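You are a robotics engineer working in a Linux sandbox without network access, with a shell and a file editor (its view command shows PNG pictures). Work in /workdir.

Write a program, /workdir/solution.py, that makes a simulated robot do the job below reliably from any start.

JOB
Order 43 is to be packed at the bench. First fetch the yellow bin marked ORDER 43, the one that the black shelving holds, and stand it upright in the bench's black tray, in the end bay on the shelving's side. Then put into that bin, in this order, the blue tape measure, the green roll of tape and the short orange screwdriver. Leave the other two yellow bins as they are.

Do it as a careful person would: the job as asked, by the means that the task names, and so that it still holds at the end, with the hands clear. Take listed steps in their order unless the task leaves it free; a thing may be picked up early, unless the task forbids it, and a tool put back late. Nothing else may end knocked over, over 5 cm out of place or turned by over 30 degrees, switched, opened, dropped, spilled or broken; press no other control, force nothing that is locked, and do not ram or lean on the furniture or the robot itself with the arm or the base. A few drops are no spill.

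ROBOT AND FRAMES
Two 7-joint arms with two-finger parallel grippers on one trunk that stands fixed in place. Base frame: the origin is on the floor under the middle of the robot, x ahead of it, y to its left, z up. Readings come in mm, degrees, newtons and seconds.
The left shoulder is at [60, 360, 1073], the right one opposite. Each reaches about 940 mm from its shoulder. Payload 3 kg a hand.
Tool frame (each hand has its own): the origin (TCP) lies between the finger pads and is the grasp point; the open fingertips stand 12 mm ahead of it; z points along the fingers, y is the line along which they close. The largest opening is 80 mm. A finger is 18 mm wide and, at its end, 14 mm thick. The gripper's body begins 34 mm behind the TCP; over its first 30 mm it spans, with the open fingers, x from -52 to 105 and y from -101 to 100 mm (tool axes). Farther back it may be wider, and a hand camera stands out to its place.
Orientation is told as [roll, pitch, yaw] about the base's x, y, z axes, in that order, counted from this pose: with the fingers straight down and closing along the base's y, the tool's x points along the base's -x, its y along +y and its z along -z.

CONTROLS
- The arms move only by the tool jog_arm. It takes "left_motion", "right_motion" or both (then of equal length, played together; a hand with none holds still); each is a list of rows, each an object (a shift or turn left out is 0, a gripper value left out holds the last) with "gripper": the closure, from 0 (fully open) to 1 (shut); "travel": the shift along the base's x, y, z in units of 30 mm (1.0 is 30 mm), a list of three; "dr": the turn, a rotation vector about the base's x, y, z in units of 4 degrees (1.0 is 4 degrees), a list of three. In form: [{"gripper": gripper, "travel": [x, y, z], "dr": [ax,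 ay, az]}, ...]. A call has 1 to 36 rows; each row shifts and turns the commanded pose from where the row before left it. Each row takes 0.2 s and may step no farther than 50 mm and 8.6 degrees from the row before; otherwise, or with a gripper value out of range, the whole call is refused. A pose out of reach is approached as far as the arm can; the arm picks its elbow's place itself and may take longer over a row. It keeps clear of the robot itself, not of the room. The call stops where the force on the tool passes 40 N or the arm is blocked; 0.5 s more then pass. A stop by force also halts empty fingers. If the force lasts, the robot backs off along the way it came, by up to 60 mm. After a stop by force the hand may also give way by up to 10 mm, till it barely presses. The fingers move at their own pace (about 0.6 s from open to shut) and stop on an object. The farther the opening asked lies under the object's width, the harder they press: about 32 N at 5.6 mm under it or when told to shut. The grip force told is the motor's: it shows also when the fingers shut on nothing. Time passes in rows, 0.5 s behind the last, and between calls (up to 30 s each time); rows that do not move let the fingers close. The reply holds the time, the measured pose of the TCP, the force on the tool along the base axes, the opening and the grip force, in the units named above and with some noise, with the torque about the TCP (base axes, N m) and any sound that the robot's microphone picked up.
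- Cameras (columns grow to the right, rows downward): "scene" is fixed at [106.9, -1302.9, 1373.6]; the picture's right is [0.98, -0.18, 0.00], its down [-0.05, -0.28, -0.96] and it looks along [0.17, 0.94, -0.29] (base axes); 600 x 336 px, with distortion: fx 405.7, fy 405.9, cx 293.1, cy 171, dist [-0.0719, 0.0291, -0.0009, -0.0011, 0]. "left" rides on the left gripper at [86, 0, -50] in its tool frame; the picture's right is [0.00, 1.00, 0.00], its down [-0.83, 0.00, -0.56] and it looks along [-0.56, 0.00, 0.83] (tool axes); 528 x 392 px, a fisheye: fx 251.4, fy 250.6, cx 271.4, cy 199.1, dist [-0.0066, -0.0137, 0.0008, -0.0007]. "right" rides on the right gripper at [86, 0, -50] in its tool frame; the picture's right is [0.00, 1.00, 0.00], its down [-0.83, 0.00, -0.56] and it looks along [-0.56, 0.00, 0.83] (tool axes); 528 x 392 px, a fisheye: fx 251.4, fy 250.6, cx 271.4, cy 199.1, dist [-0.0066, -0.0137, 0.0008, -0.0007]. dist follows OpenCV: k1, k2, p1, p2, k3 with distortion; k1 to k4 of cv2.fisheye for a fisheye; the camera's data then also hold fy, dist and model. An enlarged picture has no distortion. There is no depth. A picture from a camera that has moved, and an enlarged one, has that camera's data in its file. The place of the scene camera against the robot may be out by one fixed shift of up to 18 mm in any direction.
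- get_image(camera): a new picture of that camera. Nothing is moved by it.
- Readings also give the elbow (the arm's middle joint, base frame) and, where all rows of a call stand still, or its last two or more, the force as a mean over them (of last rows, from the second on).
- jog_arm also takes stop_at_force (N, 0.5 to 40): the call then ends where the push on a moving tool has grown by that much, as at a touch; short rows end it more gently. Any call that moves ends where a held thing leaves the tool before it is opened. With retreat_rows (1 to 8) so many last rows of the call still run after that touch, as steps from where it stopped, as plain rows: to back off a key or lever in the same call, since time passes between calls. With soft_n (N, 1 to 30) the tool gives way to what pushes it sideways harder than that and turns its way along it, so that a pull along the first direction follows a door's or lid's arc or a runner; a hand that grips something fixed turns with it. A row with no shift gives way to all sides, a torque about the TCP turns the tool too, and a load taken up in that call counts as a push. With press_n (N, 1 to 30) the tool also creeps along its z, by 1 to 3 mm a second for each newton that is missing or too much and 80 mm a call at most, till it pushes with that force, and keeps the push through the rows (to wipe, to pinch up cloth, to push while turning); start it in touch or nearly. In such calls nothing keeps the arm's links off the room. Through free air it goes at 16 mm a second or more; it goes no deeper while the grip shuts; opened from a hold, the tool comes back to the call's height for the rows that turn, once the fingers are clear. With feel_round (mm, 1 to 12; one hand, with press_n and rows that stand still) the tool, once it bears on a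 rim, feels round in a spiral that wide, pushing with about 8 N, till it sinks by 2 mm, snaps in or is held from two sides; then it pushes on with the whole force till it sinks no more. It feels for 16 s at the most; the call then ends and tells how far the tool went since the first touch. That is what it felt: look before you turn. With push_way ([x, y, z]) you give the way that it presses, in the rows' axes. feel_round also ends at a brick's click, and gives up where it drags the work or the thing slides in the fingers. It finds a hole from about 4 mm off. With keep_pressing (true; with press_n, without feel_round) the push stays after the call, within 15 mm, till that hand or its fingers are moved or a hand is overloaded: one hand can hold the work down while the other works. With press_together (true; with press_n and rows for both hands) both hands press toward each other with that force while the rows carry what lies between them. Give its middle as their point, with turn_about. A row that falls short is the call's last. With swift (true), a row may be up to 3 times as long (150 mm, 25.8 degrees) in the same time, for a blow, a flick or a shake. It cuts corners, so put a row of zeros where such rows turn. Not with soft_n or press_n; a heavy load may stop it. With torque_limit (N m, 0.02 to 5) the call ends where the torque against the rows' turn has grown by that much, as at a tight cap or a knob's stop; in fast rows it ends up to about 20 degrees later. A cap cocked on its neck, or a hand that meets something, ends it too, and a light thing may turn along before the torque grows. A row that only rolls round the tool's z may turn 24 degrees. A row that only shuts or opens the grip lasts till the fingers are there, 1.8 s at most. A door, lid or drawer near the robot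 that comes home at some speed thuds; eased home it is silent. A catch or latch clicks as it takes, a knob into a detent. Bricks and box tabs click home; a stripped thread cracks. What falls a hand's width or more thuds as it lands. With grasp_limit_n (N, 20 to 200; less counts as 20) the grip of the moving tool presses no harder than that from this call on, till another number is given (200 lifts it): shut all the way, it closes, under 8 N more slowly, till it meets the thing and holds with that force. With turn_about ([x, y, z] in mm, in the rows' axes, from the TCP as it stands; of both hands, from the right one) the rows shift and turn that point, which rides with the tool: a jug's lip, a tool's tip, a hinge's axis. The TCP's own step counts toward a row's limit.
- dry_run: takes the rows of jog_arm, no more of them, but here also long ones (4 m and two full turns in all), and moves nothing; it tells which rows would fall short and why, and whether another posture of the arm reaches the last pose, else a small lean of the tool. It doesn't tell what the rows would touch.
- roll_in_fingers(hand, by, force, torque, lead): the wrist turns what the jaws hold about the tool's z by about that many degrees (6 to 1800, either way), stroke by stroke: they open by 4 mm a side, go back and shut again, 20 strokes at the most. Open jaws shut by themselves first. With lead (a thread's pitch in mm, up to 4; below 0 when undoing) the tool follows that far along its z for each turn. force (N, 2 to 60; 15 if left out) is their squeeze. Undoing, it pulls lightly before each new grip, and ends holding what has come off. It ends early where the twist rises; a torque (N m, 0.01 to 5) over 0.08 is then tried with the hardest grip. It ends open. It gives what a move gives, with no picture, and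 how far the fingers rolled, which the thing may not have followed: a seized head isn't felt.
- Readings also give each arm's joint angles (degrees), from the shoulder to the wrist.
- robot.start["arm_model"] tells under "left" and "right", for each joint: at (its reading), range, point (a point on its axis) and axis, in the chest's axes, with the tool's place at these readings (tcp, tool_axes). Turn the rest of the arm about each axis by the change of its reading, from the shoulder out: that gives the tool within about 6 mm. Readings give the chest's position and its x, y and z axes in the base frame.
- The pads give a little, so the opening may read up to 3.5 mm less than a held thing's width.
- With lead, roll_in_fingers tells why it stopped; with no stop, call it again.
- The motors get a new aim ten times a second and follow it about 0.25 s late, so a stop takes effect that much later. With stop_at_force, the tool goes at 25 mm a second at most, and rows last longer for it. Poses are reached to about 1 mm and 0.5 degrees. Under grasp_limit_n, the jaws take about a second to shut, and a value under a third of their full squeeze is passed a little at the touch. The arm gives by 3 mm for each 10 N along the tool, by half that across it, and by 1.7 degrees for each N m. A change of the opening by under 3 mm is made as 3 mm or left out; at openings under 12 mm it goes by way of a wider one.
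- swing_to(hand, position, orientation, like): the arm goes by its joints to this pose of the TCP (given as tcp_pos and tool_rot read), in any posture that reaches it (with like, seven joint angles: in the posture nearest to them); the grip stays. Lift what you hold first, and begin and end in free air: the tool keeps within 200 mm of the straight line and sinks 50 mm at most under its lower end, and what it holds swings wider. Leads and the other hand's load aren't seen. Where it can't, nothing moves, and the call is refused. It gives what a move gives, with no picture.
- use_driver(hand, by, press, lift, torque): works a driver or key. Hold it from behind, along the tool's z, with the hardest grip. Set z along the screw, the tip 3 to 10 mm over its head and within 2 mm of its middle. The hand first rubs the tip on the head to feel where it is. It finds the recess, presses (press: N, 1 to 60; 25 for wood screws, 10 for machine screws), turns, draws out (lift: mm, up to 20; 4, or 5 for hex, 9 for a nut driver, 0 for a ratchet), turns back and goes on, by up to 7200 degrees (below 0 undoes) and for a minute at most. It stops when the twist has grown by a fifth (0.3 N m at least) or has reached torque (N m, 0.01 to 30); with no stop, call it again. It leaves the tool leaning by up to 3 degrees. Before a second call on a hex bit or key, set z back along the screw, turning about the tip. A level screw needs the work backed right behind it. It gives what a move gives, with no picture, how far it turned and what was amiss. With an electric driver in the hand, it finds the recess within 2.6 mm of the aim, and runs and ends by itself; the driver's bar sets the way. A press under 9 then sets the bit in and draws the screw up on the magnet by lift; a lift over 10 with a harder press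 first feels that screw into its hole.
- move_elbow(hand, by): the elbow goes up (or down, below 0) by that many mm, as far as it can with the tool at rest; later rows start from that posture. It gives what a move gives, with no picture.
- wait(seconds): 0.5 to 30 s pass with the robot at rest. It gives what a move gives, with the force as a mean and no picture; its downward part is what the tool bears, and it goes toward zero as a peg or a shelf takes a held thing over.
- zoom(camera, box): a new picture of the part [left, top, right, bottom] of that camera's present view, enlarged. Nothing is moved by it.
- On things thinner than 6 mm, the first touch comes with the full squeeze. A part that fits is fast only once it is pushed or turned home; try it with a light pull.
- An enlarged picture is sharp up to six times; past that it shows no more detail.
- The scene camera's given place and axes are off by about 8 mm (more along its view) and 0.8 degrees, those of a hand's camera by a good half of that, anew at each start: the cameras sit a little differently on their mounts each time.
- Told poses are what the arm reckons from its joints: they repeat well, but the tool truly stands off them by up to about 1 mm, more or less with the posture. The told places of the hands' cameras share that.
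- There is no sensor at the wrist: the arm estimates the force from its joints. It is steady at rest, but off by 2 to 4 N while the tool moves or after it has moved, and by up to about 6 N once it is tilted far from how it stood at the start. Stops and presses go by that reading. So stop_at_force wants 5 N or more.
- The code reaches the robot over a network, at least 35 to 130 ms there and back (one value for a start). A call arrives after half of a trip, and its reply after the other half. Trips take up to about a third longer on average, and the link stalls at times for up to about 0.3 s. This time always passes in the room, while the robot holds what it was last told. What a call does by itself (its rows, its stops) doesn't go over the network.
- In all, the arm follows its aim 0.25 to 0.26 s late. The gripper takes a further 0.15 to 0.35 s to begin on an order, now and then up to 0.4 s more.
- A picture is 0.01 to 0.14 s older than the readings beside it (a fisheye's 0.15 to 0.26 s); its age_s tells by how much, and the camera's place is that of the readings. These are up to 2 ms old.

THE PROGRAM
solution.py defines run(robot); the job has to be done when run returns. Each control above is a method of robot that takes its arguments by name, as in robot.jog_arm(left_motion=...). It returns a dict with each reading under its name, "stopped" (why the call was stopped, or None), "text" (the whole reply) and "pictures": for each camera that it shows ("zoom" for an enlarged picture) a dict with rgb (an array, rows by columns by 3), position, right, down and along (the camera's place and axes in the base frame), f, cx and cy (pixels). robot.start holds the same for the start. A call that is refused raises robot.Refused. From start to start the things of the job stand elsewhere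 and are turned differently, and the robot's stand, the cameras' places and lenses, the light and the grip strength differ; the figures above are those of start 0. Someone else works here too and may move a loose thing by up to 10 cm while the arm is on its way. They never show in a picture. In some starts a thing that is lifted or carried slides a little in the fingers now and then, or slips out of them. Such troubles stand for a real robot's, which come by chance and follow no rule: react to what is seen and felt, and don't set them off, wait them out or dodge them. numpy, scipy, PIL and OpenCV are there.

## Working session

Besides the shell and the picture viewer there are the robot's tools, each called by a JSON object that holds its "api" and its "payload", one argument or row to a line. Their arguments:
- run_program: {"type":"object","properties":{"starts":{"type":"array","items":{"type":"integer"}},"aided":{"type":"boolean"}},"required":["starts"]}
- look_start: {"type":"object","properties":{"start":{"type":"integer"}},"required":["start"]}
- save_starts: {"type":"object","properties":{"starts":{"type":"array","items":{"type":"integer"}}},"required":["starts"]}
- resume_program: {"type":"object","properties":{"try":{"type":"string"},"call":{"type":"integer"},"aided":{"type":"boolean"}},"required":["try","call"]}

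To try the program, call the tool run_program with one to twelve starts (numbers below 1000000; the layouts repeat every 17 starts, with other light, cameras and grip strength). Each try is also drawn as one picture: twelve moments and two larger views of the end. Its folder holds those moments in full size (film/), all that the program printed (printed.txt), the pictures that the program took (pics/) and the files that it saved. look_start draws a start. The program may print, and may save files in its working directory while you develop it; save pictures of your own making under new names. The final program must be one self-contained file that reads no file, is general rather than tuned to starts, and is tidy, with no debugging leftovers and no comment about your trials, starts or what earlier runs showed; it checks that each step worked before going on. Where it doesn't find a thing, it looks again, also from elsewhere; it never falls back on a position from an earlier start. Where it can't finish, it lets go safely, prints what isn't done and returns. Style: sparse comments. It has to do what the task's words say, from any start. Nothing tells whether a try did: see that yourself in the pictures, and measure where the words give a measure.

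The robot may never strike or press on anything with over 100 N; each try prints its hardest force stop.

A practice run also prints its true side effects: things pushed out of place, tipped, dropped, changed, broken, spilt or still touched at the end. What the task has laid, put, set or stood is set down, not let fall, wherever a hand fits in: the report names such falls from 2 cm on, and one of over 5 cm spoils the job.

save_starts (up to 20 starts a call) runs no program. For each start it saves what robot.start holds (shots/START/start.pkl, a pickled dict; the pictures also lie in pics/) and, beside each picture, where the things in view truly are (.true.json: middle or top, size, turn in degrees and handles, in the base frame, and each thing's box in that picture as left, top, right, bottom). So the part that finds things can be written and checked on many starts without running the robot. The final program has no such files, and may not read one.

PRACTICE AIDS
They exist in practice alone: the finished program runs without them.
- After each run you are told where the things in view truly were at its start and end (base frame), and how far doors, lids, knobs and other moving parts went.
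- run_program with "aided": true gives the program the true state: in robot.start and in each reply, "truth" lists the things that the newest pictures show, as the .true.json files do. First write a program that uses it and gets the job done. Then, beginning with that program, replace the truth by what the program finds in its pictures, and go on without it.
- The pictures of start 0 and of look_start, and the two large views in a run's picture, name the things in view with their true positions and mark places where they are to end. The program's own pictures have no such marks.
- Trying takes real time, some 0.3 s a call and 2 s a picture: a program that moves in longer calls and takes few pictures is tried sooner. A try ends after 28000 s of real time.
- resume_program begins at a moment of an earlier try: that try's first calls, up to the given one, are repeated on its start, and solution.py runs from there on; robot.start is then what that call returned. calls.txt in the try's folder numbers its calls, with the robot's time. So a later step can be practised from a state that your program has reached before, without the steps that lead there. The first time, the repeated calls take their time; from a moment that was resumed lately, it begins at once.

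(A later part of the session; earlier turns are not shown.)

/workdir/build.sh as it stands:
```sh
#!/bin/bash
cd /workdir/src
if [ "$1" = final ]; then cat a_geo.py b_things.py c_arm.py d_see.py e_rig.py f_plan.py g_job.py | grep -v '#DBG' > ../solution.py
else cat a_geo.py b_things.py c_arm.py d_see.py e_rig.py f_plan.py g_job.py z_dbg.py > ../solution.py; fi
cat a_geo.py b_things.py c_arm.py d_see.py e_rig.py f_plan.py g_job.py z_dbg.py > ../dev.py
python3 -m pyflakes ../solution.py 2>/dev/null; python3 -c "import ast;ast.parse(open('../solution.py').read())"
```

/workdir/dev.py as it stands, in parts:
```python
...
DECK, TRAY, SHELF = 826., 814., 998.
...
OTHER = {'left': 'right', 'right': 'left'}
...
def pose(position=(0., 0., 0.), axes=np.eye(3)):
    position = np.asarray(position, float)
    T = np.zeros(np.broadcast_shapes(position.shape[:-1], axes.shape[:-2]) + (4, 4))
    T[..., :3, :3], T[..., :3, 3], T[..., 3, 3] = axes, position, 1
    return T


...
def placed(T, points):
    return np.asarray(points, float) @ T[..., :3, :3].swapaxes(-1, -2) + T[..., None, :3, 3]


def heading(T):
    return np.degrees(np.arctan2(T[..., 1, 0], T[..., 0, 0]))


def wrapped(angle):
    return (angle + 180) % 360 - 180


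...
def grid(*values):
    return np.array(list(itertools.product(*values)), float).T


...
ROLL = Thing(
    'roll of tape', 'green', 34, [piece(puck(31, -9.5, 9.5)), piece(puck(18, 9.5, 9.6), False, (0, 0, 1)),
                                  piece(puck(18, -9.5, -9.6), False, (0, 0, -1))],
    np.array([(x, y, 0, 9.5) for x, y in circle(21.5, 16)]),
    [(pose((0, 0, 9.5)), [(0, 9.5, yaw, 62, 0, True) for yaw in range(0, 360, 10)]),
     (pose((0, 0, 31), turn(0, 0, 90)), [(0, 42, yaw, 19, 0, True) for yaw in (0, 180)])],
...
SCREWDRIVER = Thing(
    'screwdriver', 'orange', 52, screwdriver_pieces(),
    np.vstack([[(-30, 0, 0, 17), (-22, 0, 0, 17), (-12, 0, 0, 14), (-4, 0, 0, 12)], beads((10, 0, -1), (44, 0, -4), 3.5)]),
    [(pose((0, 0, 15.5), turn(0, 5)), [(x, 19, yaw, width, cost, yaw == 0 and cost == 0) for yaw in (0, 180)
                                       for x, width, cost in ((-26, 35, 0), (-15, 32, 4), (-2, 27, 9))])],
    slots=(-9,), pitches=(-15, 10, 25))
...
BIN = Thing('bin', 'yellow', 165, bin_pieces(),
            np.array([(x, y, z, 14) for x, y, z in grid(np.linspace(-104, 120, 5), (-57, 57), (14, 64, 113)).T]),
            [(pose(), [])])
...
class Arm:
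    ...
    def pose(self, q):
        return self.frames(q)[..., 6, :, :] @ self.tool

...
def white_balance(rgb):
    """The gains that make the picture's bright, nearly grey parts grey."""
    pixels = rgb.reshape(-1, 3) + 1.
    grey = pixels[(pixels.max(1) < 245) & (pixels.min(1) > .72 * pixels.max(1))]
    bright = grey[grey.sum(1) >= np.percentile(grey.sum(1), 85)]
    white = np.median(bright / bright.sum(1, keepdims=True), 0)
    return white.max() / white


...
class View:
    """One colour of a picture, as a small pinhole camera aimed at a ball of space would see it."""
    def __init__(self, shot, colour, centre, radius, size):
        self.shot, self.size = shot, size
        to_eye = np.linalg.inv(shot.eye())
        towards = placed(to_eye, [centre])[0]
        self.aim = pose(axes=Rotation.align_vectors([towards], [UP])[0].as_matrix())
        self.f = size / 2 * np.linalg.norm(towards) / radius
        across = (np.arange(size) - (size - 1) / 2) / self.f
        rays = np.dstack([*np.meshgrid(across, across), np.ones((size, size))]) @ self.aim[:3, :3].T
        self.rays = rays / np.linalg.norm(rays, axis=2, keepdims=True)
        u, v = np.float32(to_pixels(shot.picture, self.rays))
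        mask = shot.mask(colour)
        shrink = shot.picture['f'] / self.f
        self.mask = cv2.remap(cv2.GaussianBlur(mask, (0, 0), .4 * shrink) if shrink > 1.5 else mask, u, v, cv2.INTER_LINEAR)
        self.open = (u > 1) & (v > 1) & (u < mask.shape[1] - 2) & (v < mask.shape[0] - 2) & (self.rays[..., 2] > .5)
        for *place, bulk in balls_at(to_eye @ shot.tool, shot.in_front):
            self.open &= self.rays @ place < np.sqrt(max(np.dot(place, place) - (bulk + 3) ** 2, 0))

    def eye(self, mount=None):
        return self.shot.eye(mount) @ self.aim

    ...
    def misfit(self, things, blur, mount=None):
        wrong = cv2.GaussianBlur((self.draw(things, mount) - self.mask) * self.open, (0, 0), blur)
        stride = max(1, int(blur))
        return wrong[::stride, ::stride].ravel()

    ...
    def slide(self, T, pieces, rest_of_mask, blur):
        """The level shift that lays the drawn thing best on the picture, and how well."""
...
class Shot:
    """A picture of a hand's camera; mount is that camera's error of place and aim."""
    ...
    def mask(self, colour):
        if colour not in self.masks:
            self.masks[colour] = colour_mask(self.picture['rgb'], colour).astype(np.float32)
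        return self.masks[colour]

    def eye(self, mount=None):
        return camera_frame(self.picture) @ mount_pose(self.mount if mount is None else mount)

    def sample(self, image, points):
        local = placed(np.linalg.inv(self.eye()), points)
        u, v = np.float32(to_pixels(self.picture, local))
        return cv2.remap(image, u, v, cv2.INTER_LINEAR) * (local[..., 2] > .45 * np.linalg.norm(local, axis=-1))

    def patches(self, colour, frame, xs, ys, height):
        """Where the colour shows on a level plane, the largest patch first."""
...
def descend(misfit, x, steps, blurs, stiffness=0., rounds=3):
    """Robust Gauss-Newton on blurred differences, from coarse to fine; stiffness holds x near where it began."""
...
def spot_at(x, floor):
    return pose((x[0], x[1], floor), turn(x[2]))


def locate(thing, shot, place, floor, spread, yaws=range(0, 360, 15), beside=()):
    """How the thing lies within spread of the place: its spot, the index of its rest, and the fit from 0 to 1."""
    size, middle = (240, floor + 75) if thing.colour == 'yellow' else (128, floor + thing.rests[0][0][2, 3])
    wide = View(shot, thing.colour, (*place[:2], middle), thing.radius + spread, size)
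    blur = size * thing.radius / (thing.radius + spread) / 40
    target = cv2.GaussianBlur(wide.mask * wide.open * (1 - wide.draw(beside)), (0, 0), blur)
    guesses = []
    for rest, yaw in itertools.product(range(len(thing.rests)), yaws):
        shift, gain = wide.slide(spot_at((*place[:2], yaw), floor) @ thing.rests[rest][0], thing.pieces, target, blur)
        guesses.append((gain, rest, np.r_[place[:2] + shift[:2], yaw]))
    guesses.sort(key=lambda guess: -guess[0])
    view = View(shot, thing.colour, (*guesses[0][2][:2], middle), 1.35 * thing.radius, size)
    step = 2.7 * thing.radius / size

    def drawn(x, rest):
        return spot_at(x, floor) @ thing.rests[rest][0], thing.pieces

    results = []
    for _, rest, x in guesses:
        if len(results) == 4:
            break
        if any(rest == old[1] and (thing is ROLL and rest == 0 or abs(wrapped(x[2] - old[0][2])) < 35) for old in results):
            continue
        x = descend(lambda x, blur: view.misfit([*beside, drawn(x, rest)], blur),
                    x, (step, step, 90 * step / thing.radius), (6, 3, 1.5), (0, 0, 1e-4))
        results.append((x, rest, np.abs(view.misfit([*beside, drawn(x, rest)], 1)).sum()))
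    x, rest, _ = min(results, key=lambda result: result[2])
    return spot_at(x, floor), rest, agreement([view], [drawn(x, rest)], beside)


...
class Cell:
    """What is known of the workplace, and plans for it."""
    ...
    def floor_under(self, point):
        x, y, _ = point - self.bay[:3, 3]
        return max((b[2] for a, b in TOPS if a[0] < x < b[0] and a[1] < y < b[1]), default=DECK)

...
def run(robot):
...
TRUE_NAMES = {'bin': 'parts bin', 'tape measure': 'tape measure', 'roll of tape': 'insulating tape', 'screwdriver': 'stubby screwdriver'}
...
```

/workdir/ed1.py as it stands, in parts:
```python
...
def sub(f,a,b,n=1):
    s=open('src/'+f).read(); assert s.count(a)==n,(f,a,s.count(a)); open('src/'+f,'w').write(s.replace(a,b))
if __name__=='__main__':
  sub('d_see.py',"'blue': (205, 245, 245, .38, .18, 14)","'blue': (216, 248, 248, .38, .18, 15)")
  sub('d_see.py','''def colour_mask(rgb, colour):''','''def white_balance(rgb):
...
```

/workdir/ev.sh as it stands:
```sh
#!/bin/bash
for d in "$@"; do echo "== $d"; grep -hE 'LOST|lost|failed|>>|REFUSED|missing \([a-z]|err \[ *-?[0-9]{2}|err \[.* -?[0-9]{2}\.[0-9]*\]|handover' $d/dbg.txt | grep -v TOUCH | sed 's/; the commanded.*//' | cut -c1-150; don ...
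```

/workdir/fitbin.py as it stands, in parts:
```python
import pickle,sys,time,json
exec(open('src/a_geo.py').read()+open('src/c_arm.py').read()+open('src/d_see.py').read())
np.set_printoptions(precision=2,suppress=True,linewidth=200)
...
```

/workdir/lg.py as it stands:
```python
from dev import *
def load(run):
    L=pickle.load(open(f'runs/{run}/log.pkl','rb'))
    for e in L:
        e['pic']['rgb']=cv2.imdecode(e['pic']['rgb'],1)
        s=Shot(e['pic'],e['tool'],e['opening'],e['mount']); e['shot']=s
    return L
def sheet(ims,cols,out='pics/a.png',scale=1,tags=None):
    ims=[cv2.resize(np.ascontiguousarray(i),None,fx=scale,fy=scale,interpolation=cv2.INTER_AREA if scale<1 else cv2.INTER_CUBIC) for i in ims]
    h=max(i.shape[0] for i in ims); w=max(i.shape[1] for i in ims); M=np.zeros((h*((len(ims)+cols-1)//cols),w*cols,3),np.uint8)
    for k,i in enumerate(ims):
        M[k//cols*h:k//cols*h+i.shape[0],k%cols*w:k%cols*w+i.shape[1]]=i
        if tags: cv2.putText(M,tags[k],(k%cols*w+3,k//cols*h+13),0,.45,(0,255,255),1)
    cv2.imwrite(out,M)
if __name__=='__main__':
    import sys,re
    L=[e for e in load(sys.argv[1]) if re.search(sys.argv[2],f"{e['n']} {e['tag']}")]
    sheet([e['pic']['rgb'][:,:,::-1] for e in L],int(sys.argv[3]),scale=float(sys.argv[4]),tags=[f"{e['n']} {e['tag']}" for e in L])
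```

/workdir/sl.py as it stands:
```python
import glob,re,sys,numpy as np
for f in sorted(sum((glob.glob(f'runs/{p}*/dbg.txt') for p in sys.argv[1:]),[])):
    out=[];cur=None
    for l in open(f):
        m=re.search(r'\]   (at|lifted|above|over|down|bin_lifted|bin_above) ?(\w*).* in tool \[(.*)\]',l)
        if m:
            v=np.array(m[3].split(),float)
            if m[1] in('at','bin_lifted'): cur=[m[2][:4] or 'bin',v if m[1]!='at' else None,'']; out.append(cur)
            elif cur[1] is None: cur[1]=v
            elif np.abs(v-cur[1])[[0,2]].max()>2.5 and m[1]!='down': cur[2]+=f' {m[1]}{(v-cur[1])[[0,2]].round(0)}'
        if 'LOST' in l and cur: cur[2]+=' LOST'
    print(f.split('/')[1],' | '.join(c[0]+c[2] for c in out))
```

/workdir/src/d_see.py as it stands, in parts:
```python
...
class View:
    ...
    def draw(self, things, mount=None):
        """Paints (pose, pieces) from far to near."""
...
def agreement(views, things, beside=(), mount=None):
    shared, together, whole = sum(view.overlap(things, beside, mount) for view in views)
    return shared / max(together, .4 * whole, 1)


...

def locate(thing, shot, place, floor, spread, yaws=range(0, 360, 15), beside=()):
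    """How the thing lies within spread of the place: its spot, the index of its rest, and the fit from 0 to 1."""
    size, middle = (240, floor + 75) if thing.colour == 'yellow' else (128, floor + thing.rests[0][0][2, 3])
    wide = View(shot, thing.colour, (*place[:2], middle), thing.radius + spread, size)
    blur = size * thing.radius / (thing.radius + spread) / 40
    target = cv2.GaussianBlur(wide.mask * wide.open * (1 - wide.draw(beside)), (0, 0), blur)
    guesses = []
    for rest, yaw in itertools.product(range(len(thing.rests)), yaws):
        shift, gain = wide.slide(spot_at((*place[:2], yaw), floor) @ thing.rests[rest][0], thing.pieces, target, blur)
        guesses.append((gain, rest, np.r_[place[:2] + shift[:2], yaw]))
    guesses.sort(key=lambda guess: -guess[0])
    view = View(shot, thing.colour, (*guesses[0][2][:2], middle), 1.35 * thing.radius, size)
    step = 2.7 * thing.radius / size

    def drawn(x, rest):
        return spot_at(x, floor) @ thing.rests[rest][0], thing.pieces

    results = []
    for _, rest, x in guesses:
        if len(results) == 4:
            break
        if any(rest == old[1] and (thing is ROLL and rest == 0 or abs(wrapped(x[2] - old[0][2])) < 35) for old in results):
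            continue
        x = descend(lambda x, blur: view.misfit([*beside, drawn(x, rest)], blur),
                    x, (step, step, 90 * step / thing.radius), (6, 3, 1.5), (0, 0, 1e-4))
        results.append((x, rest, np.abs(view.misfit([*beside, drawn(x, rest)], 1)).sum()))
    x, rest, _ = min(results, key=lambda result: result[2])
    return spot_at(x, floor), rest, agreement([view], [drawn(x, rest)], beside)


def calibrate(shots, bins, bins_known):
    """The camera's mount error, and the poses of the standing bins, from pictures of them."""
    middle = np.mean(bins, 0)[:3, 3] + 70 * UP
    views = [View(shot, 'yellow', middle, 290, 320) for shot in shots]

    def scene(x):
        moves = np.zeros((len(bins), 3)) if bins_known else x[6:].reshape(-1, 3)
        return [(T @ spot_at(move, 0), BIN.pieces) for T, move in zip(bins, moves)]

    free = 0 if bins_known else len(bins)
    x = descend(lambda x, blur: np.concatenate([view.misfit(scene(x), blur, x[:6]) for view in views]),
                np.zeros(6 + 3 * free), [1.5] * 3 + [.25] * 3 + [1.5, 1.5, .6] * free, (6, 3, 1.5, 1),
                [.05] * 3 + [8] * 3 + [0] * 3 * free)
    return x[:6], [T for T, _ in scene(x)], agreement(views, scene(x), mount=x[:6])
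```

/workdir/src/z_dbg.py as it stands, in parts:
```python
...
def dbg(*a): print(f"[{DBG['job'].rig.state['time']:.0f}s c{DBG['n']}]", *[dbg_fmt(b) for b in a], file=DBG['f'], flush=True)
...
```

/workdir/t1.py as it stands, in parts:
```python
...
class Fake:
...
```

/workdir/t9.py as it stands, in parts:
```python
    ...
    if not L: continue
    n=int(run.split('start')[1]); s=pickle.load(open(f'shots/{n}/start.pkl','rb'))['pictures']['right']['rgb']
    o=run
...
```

```bash
cd /workdir; ./ev.sh runs/021_*; python3 sl.py 021; sed -n '/EXTRA displace/,$p' runs/021_start127/dbg.txt | cut -c1-170; for d in runs/021*; do grep -E 'bin_|lowered right' $d/dbg.txt | tail -6 | cut -c1-150; done
```

```text
== runs/021_start1
[106s c69] handover [791.7  53.7 878. ] [-92.  40.   0.]
== runs/021_start111
[111s c69] handover [ 784.2 -155.1  878. ] [105.2  30.    0. ]
[282s c194] handover [792.9  29.4 849. ] [110.5  50.   -8. ]
[282s c195] >> jog_arm stopped in row 7 (left hand): the held thing left the tool
[284s c195] LOST [885.5  70.6 883.3]
[326s c221] handover [759.2  92.1 845. ] [163.7  40.    0. ]
[334s c229] >> jog_arm stopped in row 4 (left hand): the held thing left the tool
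[336s c229] LOST [732.   99.8 897.3]
== runs/021_start115
[181s c125] handover [783.4 137.1 845.1] [-122.7   10.     0. ]
[280s c194] handover [742.3 -26.9 849. ] [105.1  40.    8. ]
== runs/021_start127
[238s c167] handover [768.2  82.4 845. ] [155.4  40.    0. ]
[271s c190] seen screwdriver [780.7  83.8 826. ] -8.7 rest 0 fit 0.56 err [38.7 -1.2] 176.3 tilt 0
[414s c291] missing (roll of tape)
[417s c294] missing (roll of tape)
[417s c294] missing (roll of tape)
021_start1 true | tape | tape | roll | scre | true | true
021_start111 true | tape | tape | roll | scre LOST | scre LOST | scre | true | true
021_start115 true | tape | roll | roll | scre | scre | true | true
021_start127 true | tape | roll | scre | scre | true | true
[331s c234] EXTRA displace
[338s c239] seen bin [ 441.1 -308.9  814. ] -179.4 rest 0 fit 0.88 err [-0.9 -0.9] 0.6 tilt 0
[340s c242] seen bin [ 441.2 -308.4  814. ] -179.4 rest 0 fit 0.89 err [-0.8 -0.4] 0.6 tilt 0
[347s c245] bin grip 2.70 43.60
[350s c248]   bin_lifted true (446.00 -310.00 899.00) 91.00 tilt 6 foot 821.00 in tool [  -1.7 -114.6   53.3] w 4.10
[351s c250]   bin_above true (446.00 -310.00 898.00) 91.00 tilt 7 foot 818.00 in tool [  -1.5 -114.6   54.5] w 4.40
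[354s c253] >> jog_arm stopped in row 11 (right hand): TOUCH; 
[357s c253] lowered right above goal [ 0.5  0.1 10.6] expected 10
[370s c261] seen bin [ 401.5 -295.4  814. ] -178.3 rest 0 fit 0.94 err [-1.5  0.6] 0.7 tilt 0
[370s c261] EXTRA in bay False
[378s c266] seen bin [ 402.8 -297.2  814. ] -178.5 rest 0 fit 0.88 err [-0.2 -1.2] 0.5 tilt 0
[381s c269] seen bin [ 402.8 -296.9  814. ] -178.4 rest 0 fit 0.88 err [-0.2 -0.9] 0.6 tilt 0
[387s c272] bin grip 3.10 43.90
[390s c275]   bin_lifted true (406.00 -300.00 901.00) 92.00 tilt 6 foot 823.00 in tool [  -2.2 -115.8   52. ] w 4.10
[391s c277]   bin_above true (407.00 -300.00 899.00) 92.00 tilt 7 foot 820.00 in tool [  -2.2 -114.5   53.7] w 4.40
[394s c280] >> jog_arm stopped in row 11 (right hand): TOUCH; 
[397s c280] lowered right above goal [0.6 1.  9.2] expected 10
[410s c288] seen bin [ 440.2 -304.5  814. ] -179.1 rest 0 fit 0.93 err [-1.8  1.5] 0.9 tilt 0
[414s c291] seen bin [ 440.6 -306.4  814. ] -179.2 rest 0 fit 0.89 err [-1.4 -0.4] 0.8 tilt 0
[414s c291] missing (roll of tape)
[417s c294] seen bin [ 441.3 -306.5  814. ] -179.2 rest 0 fit 0.89 err [-0.7 -0.5] 0.8 tilt 0
[417s c294] missing (roll of tape)
[417s c294] missing (roll of tape)
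[421s c296] cpu 15.65
[308s c213]   bin_lifted true (497.00 -257.00 892.00) 91.00 tilt 10 foot 807.00 in tool [   1.2 -111.2   61. ] w 5.50
[309s c215]   bin_above true (496.00 -257.00 892.00) 91.00 tilt 10 foot 807.00 in tool [   1.2 -112.1   60.9] w 5.50
[314s c218] lowered right above goal [ 0.9 -0.5 15.8] expected 10
[347s c240]   bin_lifted true (456.00 -244.00 893.00) 91.00 tilt 10 foot 807.00 in tool [   2.3 -112.4   59. ] w 5.50
[348s c242]   bin_above true (456.00 -244.00 893.00) 91.00 tilt 10 foot 807.00 in tool [   2.3 -112.3   59. ] w 5.50
[354s c245] lowered right above goal [-0.6 -0.5  9.3] expected 10
[423s c292]   bin_lifted true (453.00 -304.00 892.00) 91.00 tilt 9 foot 807.00 in tool [   0.6 -112.6   60.1] w 5.50
[424s c294]   bin_above true (453.00 -304.00 892.00) 91.00 tilt 9 foot 807.00 in tool [   0.6 -112.6   60.1] w 5.50
[430s c297] lowered right above goal [ 0.2 -0.2 10. ] expected 10
[464s c319]   bin_lifted true (415.00 -295.00 893.00) 92.00 tilt 10 foot 807.00 in tool [   2.  -111.3   60.4] w 5.50
[465s c321]   bin_above true (415.00 -295.00 893.00) 92.00 tilt 10 foot 807.00 in tool [   2.  -111.3   60.4] w 5.50
[471s c324] lowered right above goal [-0.1 -0.5 10.7] expected 10
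[381s c262]   bin_lifted true (448.00 -253.00 894.00) 90.00 tilt 9 foot 810.00 in tool [  -0.4 -112.5   58.3] w 5.10
[382s c264]   bin_above true (449.00 -253.00 893.00) 90.00 tilt 10 foot 807.00 in tool [  -0.6 -111.3   59.3] w 5.40
[388s c267] lowered right above goal [-0.2 -0.8  9.4] expected 10
[421s c289]   bin_lifted true (411.00 -245.00 895.00) 91.00 tilt 9 foot 811.00 in tool [   0.3 -112.6   57.8] w 5.10
[422s c291]   bin_above true (411.00 -245.00 893.00) 91.00 tilt 10 foot 808.00 in tool [   0.3 -112.5   59.7] w 5.40
[428s c294] lowered right above goal [0.5 0.4 9.5] expected 10
[350s c248]   bin_lifted true (446.00 -310.00 899.00) 91.00 tilt 6 foot 821.00 in tool [  -1.7 -114.6   53.3] w 4.10
[351s c250]   bin_above true (446.00 -310.00 898.00) 91.00 tilt 7 foot 818.00 in tool [  -1.5 -114.6   54.5] w 4.40
[357s c253] lowered right above goal [ 0.5  0.1 10.6] expected 10
[390s c275]   bin_lifted true (406.00 -300.00 901.00) 92.00 tilt 6 foot 823.00 in tool [  -2.2 -115.8   52. ] w 4.10
[391s c277]   bin_above true (407.00 -300.00 899.00) 92.00 tilt 7 foot 820.00 in tool [  -2.2 -114.5   53.7] w 4.40
[397s c280] lowered right above goal [0.6 1.  9.2] expected 10
```

View /workdir/runs/021_start127/film.png

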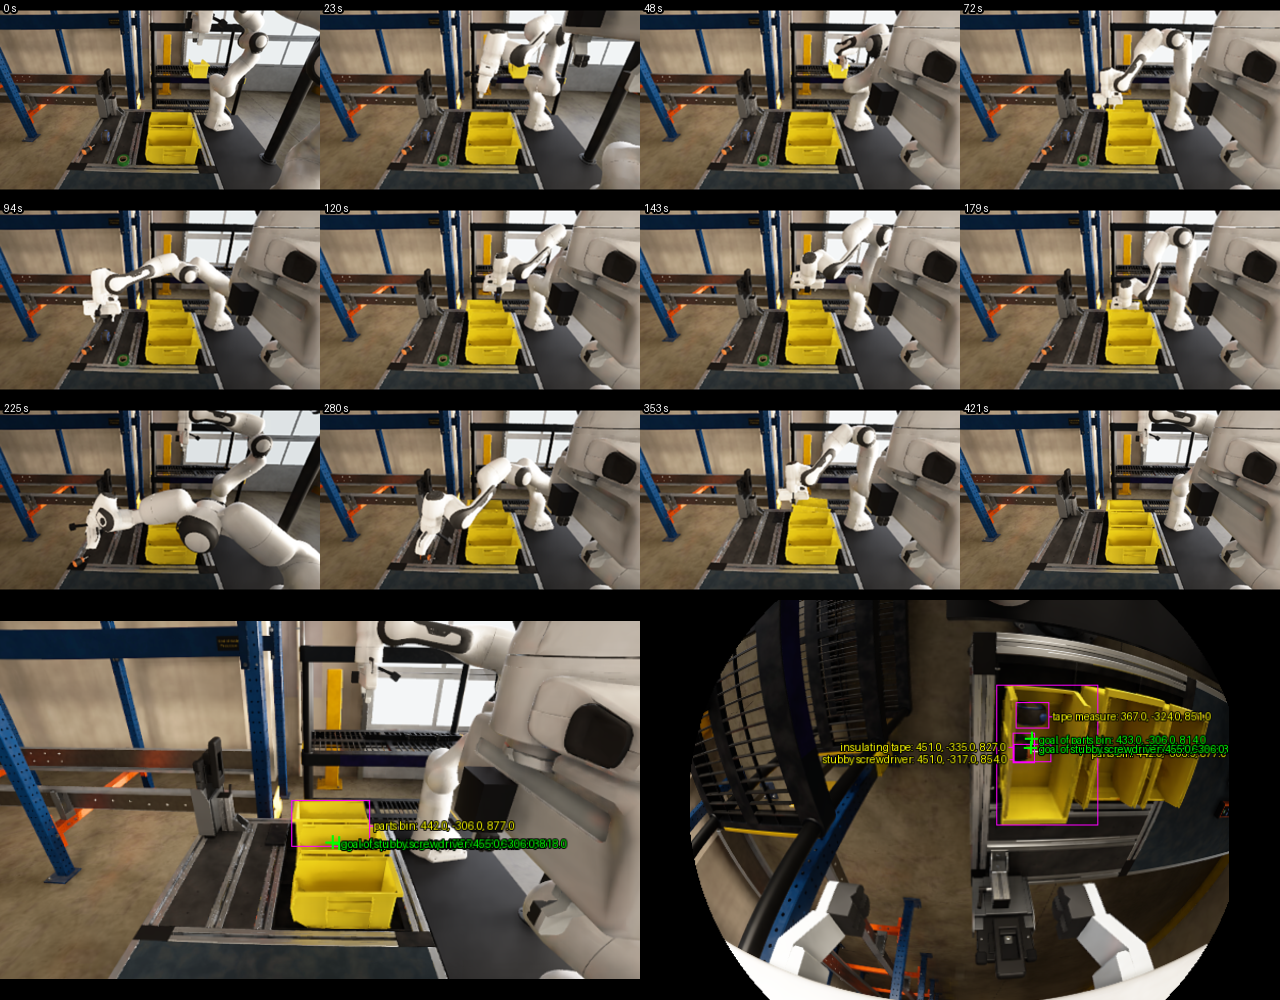

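```bash
cd /workdir; grep -nE 'seen scre|missing' runs/021_start127/dbg.txt | cut -c1-130; cat > t13.py <<'E'
from lg import *
L=load('021_start127'); ims=[];tags=[]
for e in L:
    if (e['n'] in(190,193) and 'scre' in e['tag']) or (e['n'] in (291,294)) or (160>e['n']>125 and e['tag']=='seen bin'):
        im=e['pic']['rgb'].copy(); im2=np.uint8(np.clip(im*2.,0,255))
        for c,k in (('green',(255,0,255)),('orange',(0,255,255))): 
            m=e['shot'].mask(c)>0; im2[m&~cv2.erode(np.uint8(m),np.ones((3,3))).astype(bool)]=k
        ims.append(im2[:,:,::-1]); tags.append(f"{e['n']} {e['tag']}")
sheet(ims,3,tags=tags)
E
python3 t13.py
```

```text
15:[89s c57] seen screwdriver [865.6  26.6 826. ] -118.6 rest 0 fit 0.73 err [-4.4  2.6] -2.6 tilt 0
32:[144s c96] missing ()
49:[192s c133] missing ()
52:[220s c152] seen screwdriver [869.5  26.2 826. ] -116.0 rest 0 fit 0.89 err [-0.5  2.2] -0.0 tilt 0
54:[224s c155] seen screwdriver [876.6 106.5 826. ] -125.6 rest 0 fit 0.86 err [-0.4  0.5] -0.6 tilt 0
56:[227s c159] seen screwdriver [876.5 107.3 826. ] -126.9 rest 0 fit 0.85 err [-0.5  1.3] -1.9 tilt 0
58:[230s c162] seen screwdriver [877.3 107.5 826. ] -124.6 rest 0 fit 0.82 err [0.3 1.5] 0.4 tilt 0
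68:[269s c187] seen screwdriver [741.4  85.5 826. ] 175.3 rest 0 fit 0.85 err [-0.6  0.5] 0.3 tilt 0
70:[271s c190] seen screwdriver [780.7  83.8 826. ] -8.7 rest 0 fit 0.56 err [38.7 -1.2] 176.3 tilt 0
72:[280s c196] seen screwdriver [739.9  86.5 826. ] 174.4 rest 0 fit 0.85 err [-2.1  1.5] -0.6 tilt 0
74:[289s c202] seen screwdriver [741.5  85.6 826. ] 175.7 rest 0 fit 0.84 err [-0.5  0.6] 0.7 tilt 0
76:[292s c205] seen screwdriver [741.6  85.9 826. ] 174.9 rest 0 fit 0.82 err [-0.4  0.9] -0.1 tilt 0
89:[331s c234] missing ()
109:[414s c291] missing (roll of tape)
111:[417s c294] missing (roll of tape)
112:[417s c294] missing (roll of tape)
```

View /workdir/pics/a.png

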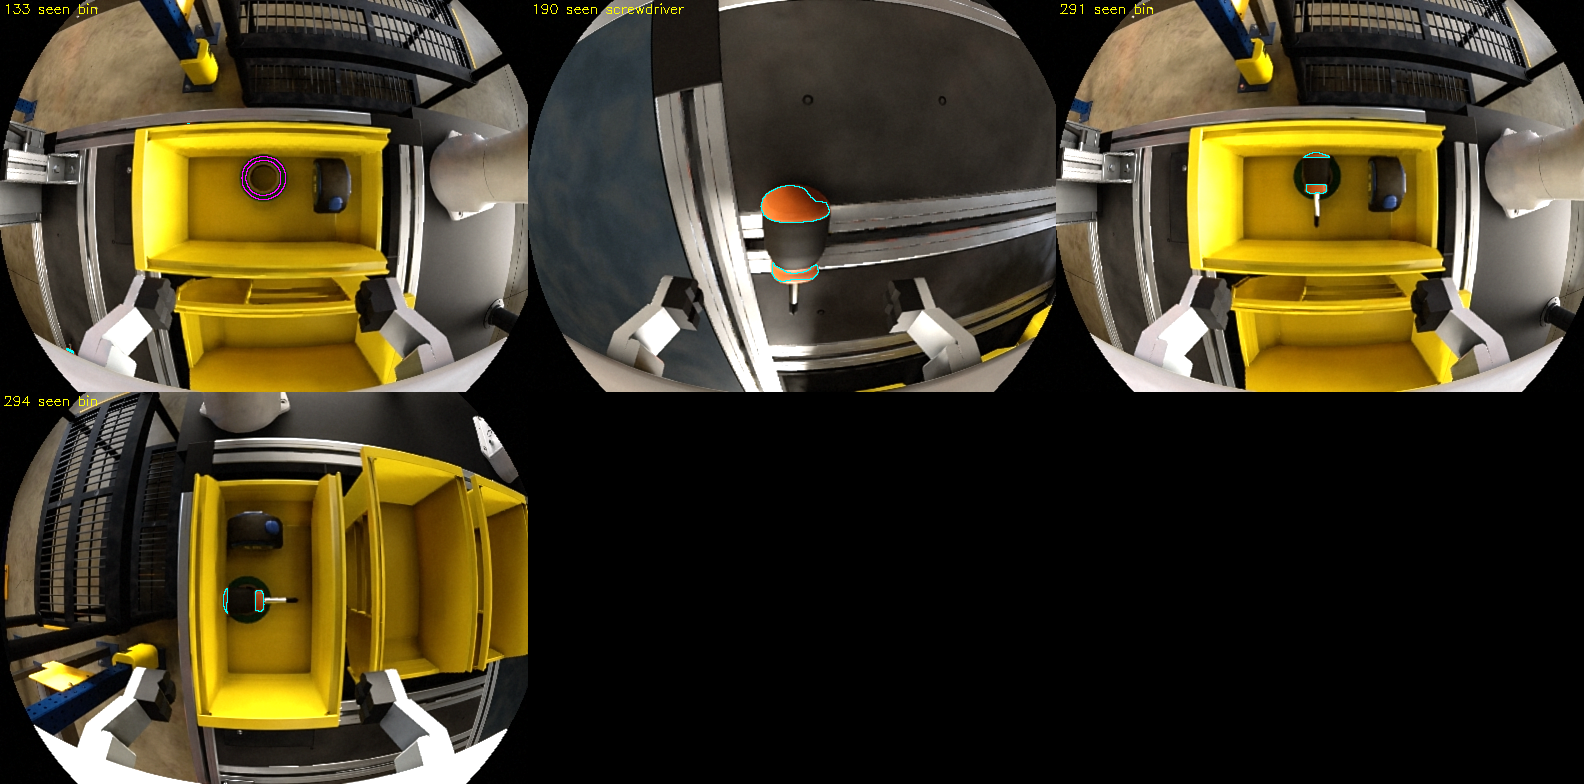

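```bash
cd /workdir; cat > t14.py <<'E'
from lg import *
import dev
e=[e for e in load('021_start127') if e['n']==190][0]; sh=e['shot']
pl=sh.patches('orange',e['bay'],np.arange(-160,560,3),np.arange(-130,680,3),DECK+25); print(pl)
od=dev.descend
def d(m,x,*a):
    r=od(m,x,*a); print(x,'->',r,np.abs(m(r,1)).sum()); return r
dev.descend=d
for p in pl: print(locate(SCREWDRIVER,sh,p,DECK,30)[1:])
from t1 import Fake
P=[np.percentile(Fake(n).start['pictures'][h]['rgb'].max(2),95) for n in range(100,160) for h in OTHER]; print(np.sort(P).astype(int))
E
python3 t14.py
```

```text
[array([771. ,  83.7, 851. ])]
[781.9  84.1   0. ] -> [780.8  84.1  -5.2] 270.68173
[780.4  81.7 315. ] -> [780.7  83.4 350.1] 271.85696
[780.7  86.7  30. ] -> [780.9  84.4  -4. ] 271.58087
[780.4  81.7 300. ] -> [780.6  83.5 350.4] 270.73666
(0, np.float32(0.5470138))
[110 118 156 161 162 162 164 167 169 172 174 178 181 181 181 181 182 184 184 185 186 187 190 192 192 195 195 196 197 199 202 202 204 204 208 209 209 209 209 209 210 211 212 214 214 215 215 216 217 217 219 219 220 221
 221 222 223 224 224 224 225 226 226 226 226 227 227 227 228 229 229 230 231 232 232 233 233 233 234 235 235 235 236 236 238 240 240 242 243 244 244 244 245 245 246 247 250 250 251 251 253 253 254 254 254 254 254 255
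 255 255 255 255 255 255 255 255 255 255 255 255]
```

```bash
cd /workdir; cp dev.py dev_old.py; cat > ed4.py <<'E'
from ed1 import sub
sub('d_see.py','''        shift, gain = wide.slide(spot_at((*place[:2], yaw), floor) @ thing.rests[rest][0], thing.pieces, target, blur)
        guesses.append((gain, rest, np.r_[place[:2] + shift[:2], yaw]))
''','''        x = np.r_[place[:2], yaw]
        for _ in range(2):
            shift, gain = wide.slide(*drawn(x, rest), target, blur)
            x[:2] = place[:2] + np.clip(x[:2] + shift[:2] - place[:2], -wide_radius, wide_radius)
        guesses.append((gain, rest, x))
''')
sub('d_see.py','''    def drawn(x, rest):
        return spot_at(x, floor) @ thing.rests[rest][0], thing.pieces

    results = []
    for _, rest, x in guesses:
        if len(results) == 4:
            break
        if any(rest == old[1] and (thing is ROLL and rest == 0 or abs(wrapped(x[2] - old[0][2])) < 35) for old in results):
            continue
        x = descend(lambda x, blur: view.misfit([*beside, drawn(x, rest)], blur),
                    x, (step, step, 90 * step / thing.radius), (6, 3, 1.5), (0, 0, 1e-4))
        results.append((x, rest, np.abs(view.misfit([*beside, drawn(x, rest)], 1)).sum()))
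    x, rest, _ = min(results, key=lambda result: result[2])
''','''    results = []
    while guesses and len(results) < 6:
        _, rest, first = guesses[0]
        x = descend(lambda x, blur: view.misfit([*beside, drawn(x, rest)], blur),
                    first, (step, step, 90 * step / thing.radius), (6, 3, 1.5), (0, 0, 1e-4))
        results.append((x, rest, np.abs(view.misfit([*beside, drawn(x, rest)], 1)).sum()))
        alike = 181 if thing is ROLL and rest == 0 else 50
        guesses = [guess for guess in guesses if guess[1] != rest or abs(wrapped(guess[2][2] - first[2])) > alike]
    x, rest, _ = min(results, key=lambda result: result[2])
''')
sub('d_see.py','''    step = 2.7 * thing.radius / size

''','''    step = 2.7 * thing.radius / size
''')
sub('d_see.py','''    size, middle = (240, floor + 75) if thing.colour == 'yellow' else (128, floor + thing.rests[0][0][2, 3])
    wide = View(shot, thing.colour, (*place[:2], middle), thing.radius + spread, size)
    blur = size * thing.radius / (thing.radius + spread) / 40
''','''    def drawn(x, rest):
        return spot_at(x, floor) @ thing.rests[rest][0], thing.pieces

    size, middle = (240, floor + 75) if thing.colour == 'yellow' else (128, floor + thing.rests[0][0][2, 3])
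    wide_radius = thing.radius + spread
    wide = View(shot, thing.colour, (*place[:2], middle), wide_radius, size)
    blur = size * thing.radius / wide_radius / 40
''')
sub('d_see.py','''    """The gains that make the picture's bright, nearly grey parts grey."""''','''    """The gains that make the picture's bright, nearly grey parts grey, and brighten a dark camera."""''')
sub('d_see.py','''    return white.max() / white
''','''    return white.max() / white * np.clip(190 / np.percentile(pixels.max(1), 95), 1, 1.6)
''')
E
python3 ed4.py; ./build.sh; cat > reg.py <<'E'
# regression of item and bin fits on logged shots: python3 reg.py module runs...
import sys,importlib,glob,pickle,cv2,numpy as np
from multiprocessing import Pool
M=importlib.import_module(sys.argv[1])
def one(d):
    cv2.setNumThreads(1); run=d.split('/')[1]; out=[]
    n=int(run.split('start')[1]); 
    try: st=pickle.load(open(f'shots/{n}/start.pkl','rb'))
    except FileNotFoundError: st=None
    for e in pickle.load(open(d,'rb')):
        if not e['tag'].startswith('seen'): continue
        it=[i for i in (*M.ITEMS,M.BIN) if e['tag']=='seen '+i.name][0]
        t=[t for t in e['truth'] or [] if t['name']==M.TRUE_NAMES[it.name] and not (it is M.BIN and abs(t['yaw']+90)<5 and t['centre'][1]>-150)]
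        if not t: continue
        t=t[0]; rgb=cv2.imdecode(e['pic']['rgb'],1)
        if int(run[:3])<21: rgb=np.minimum(rgb*M.white_balance(st['pictures'][e['hand']]['rgb']),255)
        sh=M.Shot(dict(e['pic'],rgb=rgb),e['tool'],e['opening'],e['mount']); sh.in_front=e['in_front']
        cell=M.Cell(None); cell.bay=e['bay']; c=np.array(t['centre'])
        if it is M.BIN:
            if e['n']%3: continue
            f=[M.locate(it,sh,c+[40,-30,0],e['extra'][0][2,3],170,beside=[(T,M.BIN.pieces) for T in e['bins']])]
        else:
            pl=sh.patches(it.colour,cell.bay,np.arange(-160,560,3),np.arange(-130,680,3),M.DECK+25)
            f=[M.locate(it,sh,p,cell.floor_under(p),30) for p in pl[:4]]
        s,r,fit=max(f,key=lambda r:r[2],default=(M.pose(),0,0))
        yaw=M.wrapped(M.heading(s)-t['yaw']-90*(it is M.BIN))*(it is not M.ROLL)
        out.append((it.name,run,e['n'],np.linalg.norm(s[:2,3]-c[:2]),abs(yaw),fit,r,np.linalg.norm(sh.eye()[:3,3]-c),t['tilt']))
    return out
R=sum(Pool(2).map(one,sorted(sum((glob.glob(f'runs/{p}*/log.pkl') for p in sys.argv[2:]),[]))),[])
for it in (*M.ITEMS,M.BIN):
    a=np.array([r[3:6] for r in R if r[0]==it.name]); print(it.name,len(a),'err',np.percentile(a[:,0],[50,90,99]),'yaw',np.percentile(a[:,1],[50,90,99]),'fit',np.percentile(a[:,2]*100,[0,5,50]))
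for r in R:
    if r[3]>7 or r[4]>8 or r[5]<.5: print('  ',r[:3],np.round(r[3:],2).tolist())
E
time python3 reg.py dev_old 013 017 021; time python3 reg.py dev 013 017 021
```

```text
tape measure 67 err [ 1.6  3.  28.8] yaw [0.7 2.1 9.6] fit [54.8 64.2 76.6]
roll of tape 67 err [1.5 2.6 3.8] yaw [0. 0. 0.] fit [61.  70.3 81.7]
screwdriver 109 err [2.2 5.  5.4] yaw [1.1 6.2 9.6] fit [54.7 74.9 85. ]
bin 54 err [ 1.5 80.8 85.7] yaw [  0.5  91.4 179.4] fit [77.9 85.3 91.8]
   ('screwdriver', '013_start0', 222) [3.97, 8.04, 0.77, 0.0, 331.52, 100.0]
   ('bin', '013_start1', 30) [82.15, 91.26, 0.91, 0.0, 213.62, 0.0]
   ('bin', '013_start2', 30) [84.02, 92.1, 0.9, 0.0, 212.81, 0.0]
   ('bin', '013_start2', 159) [45.02, 178.25, 0.85, 0.0, 205.3, 0.0]
   ('bin', '017_start1', 30) [82.58, 91.51, 0.9, 0.0, 213.53, 0.0]
   ('tape measure', '017_start1', 105) [15.53, 0.69, 0.69, 1.0, 342.53, 104.0]
   ('tape measure', '017_start1', 108) [10.1, 2.6, 0.72, 1.0, 160.23, 104.0]
   ('tape measure', '017_start1', 111) [9.32, 4.37, 0.69, 1.0, 124.94, 104.0]
   ('bin', '017_start12', 30) [80.35, 90.43, 0.89, 0.0, 216.05, 0.0]
   ('bin', '017_start16', 30) [81.03, 90.65, 0.9, 0.0, 211.09, 0.0]
   ('bin', '017_start3', 30) [16.99, 167.15, 0.78, 0.0, 209.59, 0.0]
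   ('tape measure', '017_start3', 82) [22.57, 6.09, 0.55, 1.0, 286.68, 1.0]
   ('tape measure', '017_start3', 85) [40.91, 16.48, 0.64, 1.0, 302.76, 1.0]
   ('screwdriver', '017_start3', 100) [4.3, 8.13, 0.77, 0.0, 466.93, 0.0]
   ('screwdriver', '017_start3', 158) [4.31, 9.77, 0.78, 0.0, 466.04, 0.0]
   ('bin', '017_start9', 30) [87.39, 91.14, 0.92, 0.0, 206.4, 0.0]
   ('bin', '021_start1', 207) [11.96, 179.84, 0.87, 0.0, 202.16, 0.0]
   ('bin', '021_start1', 234) [12.1, 179.04, 0.86, 0.0, 203.05, 0.0]
   ('bin', '021_start115', 30) [84.2, 90.55, 0.91, 0.0, 213.91, 0.0]
   ('screwdriver', '021_start127', 190) [38.81, 179.85, 0.55, 0.0, 144.9, 0.0]
tape measure 67 err [ 1.6  2.8 24.2] yaw [ 0.7  1.8 59.1] fit [59.9 65.  76.5]
roll of tape 67 err [1.5 2.6 3.8] yaw [0. 0. 0.] fit [61.1 70.3 81.7]
screwdriver 109 err [2.1 5.  5.4] yaw [1.  6.2 9.7] fit [72.2 75.5 84.9]
bin 54 err [ 1.4 81.6 85.9] yaw [  0.5  91.4 179.6] fit [82.7 86.6 92.1]
   ('screwdriver', '013_start0', 222) [4.1, 8.48, 0.76, 0.0, 331.52, 100.0]
   ('bin', '013_start1', 30) [81.33, 91.16, 0.92, 0.0, 213.62, 0.0]
   ('bin', '013_start2', 30) [83.13, 92.07, 0.92, 0.0, 212.81, 0.0]
   ('bin', '013_start8', 30) [77.95, 90.7, 0.92, 0.0, 224.22, 0.0]
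   ('bin', '017_start1', 30) [81.65, 91.5, 0.92, 0.0, 213.53, 0.0]
   ('tape measure', '017_start1', 105) [15.53, 0.69, 0.69, 1.0, 342.53, 104.0]
   ('tape measure', '017_start1', 108) [10.22, 3.14, 0.72, 1.0, 160.23, 104.0]
   ('tape measure', '017_start1', 111) [9.32, 4.71, 0.69, 1.0, 124.94, 104.0]
   ('bin', '017_start12', 30) [79.31, 89.81, 0.91, 0.0, 216.05, 0.0]
   ('bin', '017_start16', 30) [81.82, 91.54, 0.92, 0.0, 211.09, 0.0]
   ('bin', '017_start3', 30) [83.88, 92.71, 0.91, 0.0, 209.59, 0.0]
   ('tape measure', '017_start3', 85) [41.04, 164.68, 0.62, 2.0, 302.76, 1.0]
   ('screwdriver', '017_start3', 158) [4.31, 9.77, 0.78, 0.0, 466.04, 0.0]
   ('screwdriver', '017_start3', 177) [4.89, 10.05, 0.76, 0.0, 465.78, 0.0]
   ('bin', '017_start9', 30) [87.28, 90.6, 0.93, 0.0, 206.4, 0.0]
   ('bin', '021_start1', 207) [7.75, 179.54, 0.83, 0.0, 202.16, 0.0]
   ('bin', '021_start1', 234) [7.68, 179.59, 0.83, 0.0, 203.05, 0.0]
   ('screwdriver', '021_start111', 240) [4.09, 8.16, 0.77, 0.0, 318.7, 100.0]
   ('bin', '021_start115', 30) [84.75, 91.11, 0.94, 0.0, 213.91, 0.0]
real	0m56.454s
user	1m41.064s
sys	0m0.423s

real	1m35.180s
user	2m50.922s
sys	0m0.455s
```

```bash
cd /workdir; cat > reg2.py <<'E'
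from lg import *
import glob,sys
from multiprocessing import Pool
def one(d):
    cv2.setNumThreads(1); run=d.split('/')[1]; out=[]; rng=np.random.default_rng(int(run.split('start')[1]))
    for e in load(run):
        if e['tag']!='seen bin' or e['n']>135: continue
        t=[t for t in e['truth'] or [] if t['name']=='parts bin' and not (abs(t['yaw']+90)<5 and t['centre'][1]>-150)]
        if not t: continue
        t=t[0]; sh=e['shot']; sh.in_front=e['in_front']; c=np.array(t['centre']); dist=np.linalg.norm(sh.eye()[:3,3]-c)
        if dist>300: continue
        for k in range(3):
            a=rng.uniform(0,7); shelf=c[2]>1000; off=np.r_[np.cos(a),np.sin(a),0]*(90 if shelf else 45)
            s,r,fit=locate(BIN,sh,c+off,e['extra'][0][2,3],110,t['yaw']+90+rng.uniform(-15,15)+np.arange(-30,31,10),[(T,BIN.pieces) for T in e['bins']])
            out.append((run,e['n'],shelf,np.linalg.norm(s[:2,3]-c[:2]),abs(wrapped(heading(s)-t['yaw']-90)),fit,dist,*off[:2]))
    return out
R=sum(Pool(2).map(one,sorted(sum((glob.glob(f'runs/{p}*/log.pkl') for p in sys.argv[1:]),[]))),[])
for k in (True,False):
    a=np.array([r[3:6] for r in R if r[2]==k]); print(k,len(a),'err',np.percentile(a[:,0],[50,90,99]),'yaw',np.percentile(a[:,1],[50,90,99]),'fit',np.percentile(a[:,2]*100,[0,5,50]))
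for r in R:
    if r[3]>5 or r[4]>3: print('  ',r[:3],np.round(r[3:],2).tolist())
E
time python3 reg2.py 017 021
```

```text
True 60 err [  2.2  21.1 140.8] yaw [ 0.6 16.7 35.3] fit [65.6 75.6 96.6]
False 57 err [1.3 1.6 1.7] yaw [0.4 0.9 1. ] fit [86.9 90.4 95. ]
   ('017_start1', 27, np.True_) [18.86, 16.74, 0.77, 246.03, -51.71, 73.66]
   ('017_start1', 30, np.True_) [9.26, 6.03, 0.85, 213.53, -68.51, -58.36]
   ('017_start12', 27, np.True_) [8.44, 6.62, 0.86, 248.35, -16.55, 88.46]
   ('017_start12', 27, np.True_) [8.05, 7.25, 0.82, 248.35, -69.28, 57.45]
   ('017_start13', 29, np.True_) [129.48, 2.94, 0.68, 215.03, -37.79, 81.68]
   ('017_start16', 30, np.True_) [8.41, 0.54, 0.98, 211.09, 88.84, -14.41]
   ('017_start16', 30, np.True_) [11.73, 8.3, 0.84, 211.09, 24.63, 86.56]
   ('017_start3', 30, np.True_) [13.97, 16.68, 0.79, 209.59, -87.99, -18.92]
   ('017_start3', 30, np.True_) [44.45, 20.87, 0.69, 209.59, -82.79, 35.3]
   ('017_start9', 30, np.True_) [19.8, 13.77, 0.8, 206.4, -87.13, -22.53]
   ('021_start1', 28, np.True_) [19.86, 16.95, 0.77, 245.93, -51.71, 73.66]
   ('021_start1', 31, np.True_) [9.42, 6.11, 0.85, 214.28, -68.51, -58.36]
   ('021_start111', 28, np.True_) [6.75, 2.51, 0.92, 240.49, -82.89, -35.06]
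   ('021_start111', 31, np.True_) [6.37, 1.67, 0.91, 209.82, 68.84, -57.98]
   ('021_start111', 31, np.True_) [25.03, 14.14, 0.82, 209.82, -14.15, 88.88]
   ('021_start111', 31, np.True_) [156.99, 51.04, 0.66, 209.82, -64.38, 62.89]
   ('021_start115', 30, np.True_) [20.68, 14.23, 0.81, 213.91, 4.47, 89.89]
   ('021_start127', 28, np.True_) [16.81, 9.26, 0.81, 245.12, -45.07, 77.9]
   ('021_start127', 28, np.True_) [28.86, 24.39, 0.76, 245.12, -54.11, 71.92]
   ('021_start127', 31, np.True_) [34.03, 20.34, 0.77, 214.51, -27.05, 85.84]
real	0m16.895s
user	0m27.867s
sys	0m0.364s
```

```bash
cd /workdir; python3 - <<'E'
s=open('src/d_see.py').read()
a=s.index('def locate('); b=s.index('def calibrate(')
s=s[:a]+'''def locate(thing, shot, place, floor, spread, yaws=range(0, 360, 15), beside=()):
    """How the thing lies within spread of the place: its spot, the index of its rest, and the fit from 0 to 1."""
    size, middle = (240, floor + 75) if thing.colour == 'yellow' else (128, floor + thing.rests[0][0][2, 3])
    reach, step = thing.radius + spread, 2.7 * thing.radius / size

    def drawn(x, rest):
        return spot_at(x, floor) @ thing.rests[rest][0], thing.pieces

    def refined(view, x, rest):
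        x = descend(lambda x, blur: view.misfit([*beside, drawn(x, rest)], blur),
                    x, (step, step, 90 * step / thing.radius), (6, 3, 1.5), (0, 0, 1e-4))
        return np.abs(view.misfit([*beside, drawn(x, rest)], 1)).sum(), rest, x

    wide = View(shot, thing.colour, (*place[:2], middle), reach, size)
    blur = size * thing.radius / reach / 40
    target = cv2.GaussianBlur(wide.mask * wide.open * (1 - wide.draw(beside)), (0, 0), blur)
    guesses = []
    for rest, yaw in itertools.product(range(len(thing.rests)), yaws):
        x = np.r_[place[:2], yaw]
        for _ in range(2):
            shift, gain = wide.slide(*drawn(x, rest), target, blur)
            x[:2] = np.clip(x[:2] + shift[:2], place[:2] - reach, place[:2] + reach)
        guesses.append((gain, rest, x))
    guesses.sort(key=lambda guess: -guess[0])

    view, results = View(shot, thing.colour, (*guesses[0][2][:2], middle), 1.35 * thing.radius, size), []
    while guesses and len(results) < 6:
        _, rest, x = guesses[0]
        results.append(refined(view, x, rest))
        alike = 180 if thing is ROLL and rest == 0 else np.ptp(yaws) / 7
        guesses = [guess for guess in guesses if guess[1] != rest or abs(wrapped(guess[2][2] - x[2])) > alike]
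    _, rest, x = min(results, key=lambda result: result[0])
    for _ in range(4):
        view, before = View(shot, thing.colour, (*x[:2], middle), 1.35 * thing.radius, size), x
        x = refined(view, x, rest)[2]
        if np.abs(x - before)[:2].max() < 1:
            break
    return spot_at(x, floor), rest, agreement([view], [drawn(x, rest)], beside)


'''+s[b:]
open('src/d_see.py','w').write(s)
E
./build.sh; time python3 reg2.py 017 021
```

```text
True 60 err [1.4 3.5 3.8] yaw [0.3 0.7 1. ] fit [94.4 95.  97.2]
False 57 err [1.4 1.6 1.7] yaw [0.4 0.9 0.9] fit [89.1 90.6 94.8]
real	0m36.811s
user	1m4.020s
sys	0m0.306s
```

```bash
cd /workdir; cat > t15.py <<'E'
from lg import *
import glob,re
for d in sorted(glob.glob('runs/017*/log.pkl')+glob.glob('runs/02*/log.pkl')):
    run=d.split('/')[1]; ns={int(m) for m in re.findall(r'c(\d+)\] missing',open(f'runs/{run}/dbg.txt').read())}; n=int(run.split('start')[1]); o=run
    st=pickle.load(open(f'shots/{n}/start.pkl','rb')); g=white_balance(st['pictures']['right']['rgb'])
    for e in load(run):
        if e['tag']=='seen bin' and e['n'] in ns:
            e['pic']['rgb']=np.minimum(e['pic']['rgb']*(g if int(run[:3])<21 else g.min()),255); sh=e['shot']; T=e['extra'][0]
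            fl=placed(T,grid(np.arange(-100,110,4),np.arange(-48,49,4),[12]).T)[None]
            o+=f" | {e['n']}: {(1-sh.sample(sh.mask('yellow'),fl)).sum()*16:.0f}"+''.join(c[0] for c in ('blue','green','orange') if sh.patches(c,T,np.arange(-112,120,2),np.arange(-56,57,2),30))
    print(o)
E
python3 t15.py
```

```text
017_start1
017_start12 | 123: 2844b | 183: 4606bg | 219: 5412bgo
017_start13 | 109: 2973b | 189: 4673bg | 405: 5543bgo
017_start16 | 117: 2774b | 224: 4301bg | 285: 5283bgo
017_start3 | 139: 2752b | 215: 3901bg | 284: 4779bgo
017_start9 | 117: 3023b | 154: 4882bg | 240: 5956bgo
021_start1 | 121: 2739b | 159: 4360bg | 199: 5381bgo | 256: 5306bgo
021_start111 | 116: 2639b | 160: 4168bg | 278: 5390bgo | 335: 5220bgo
021_start115 | 92: 2973b | 178: 4806bg | 248: 5727bgo | 305: 5828bgo
021_start127 | 96: 2508b | 133: 3802bg | 234: 5070bgo | 291: 5331bgo | 294: 6134bgo
```

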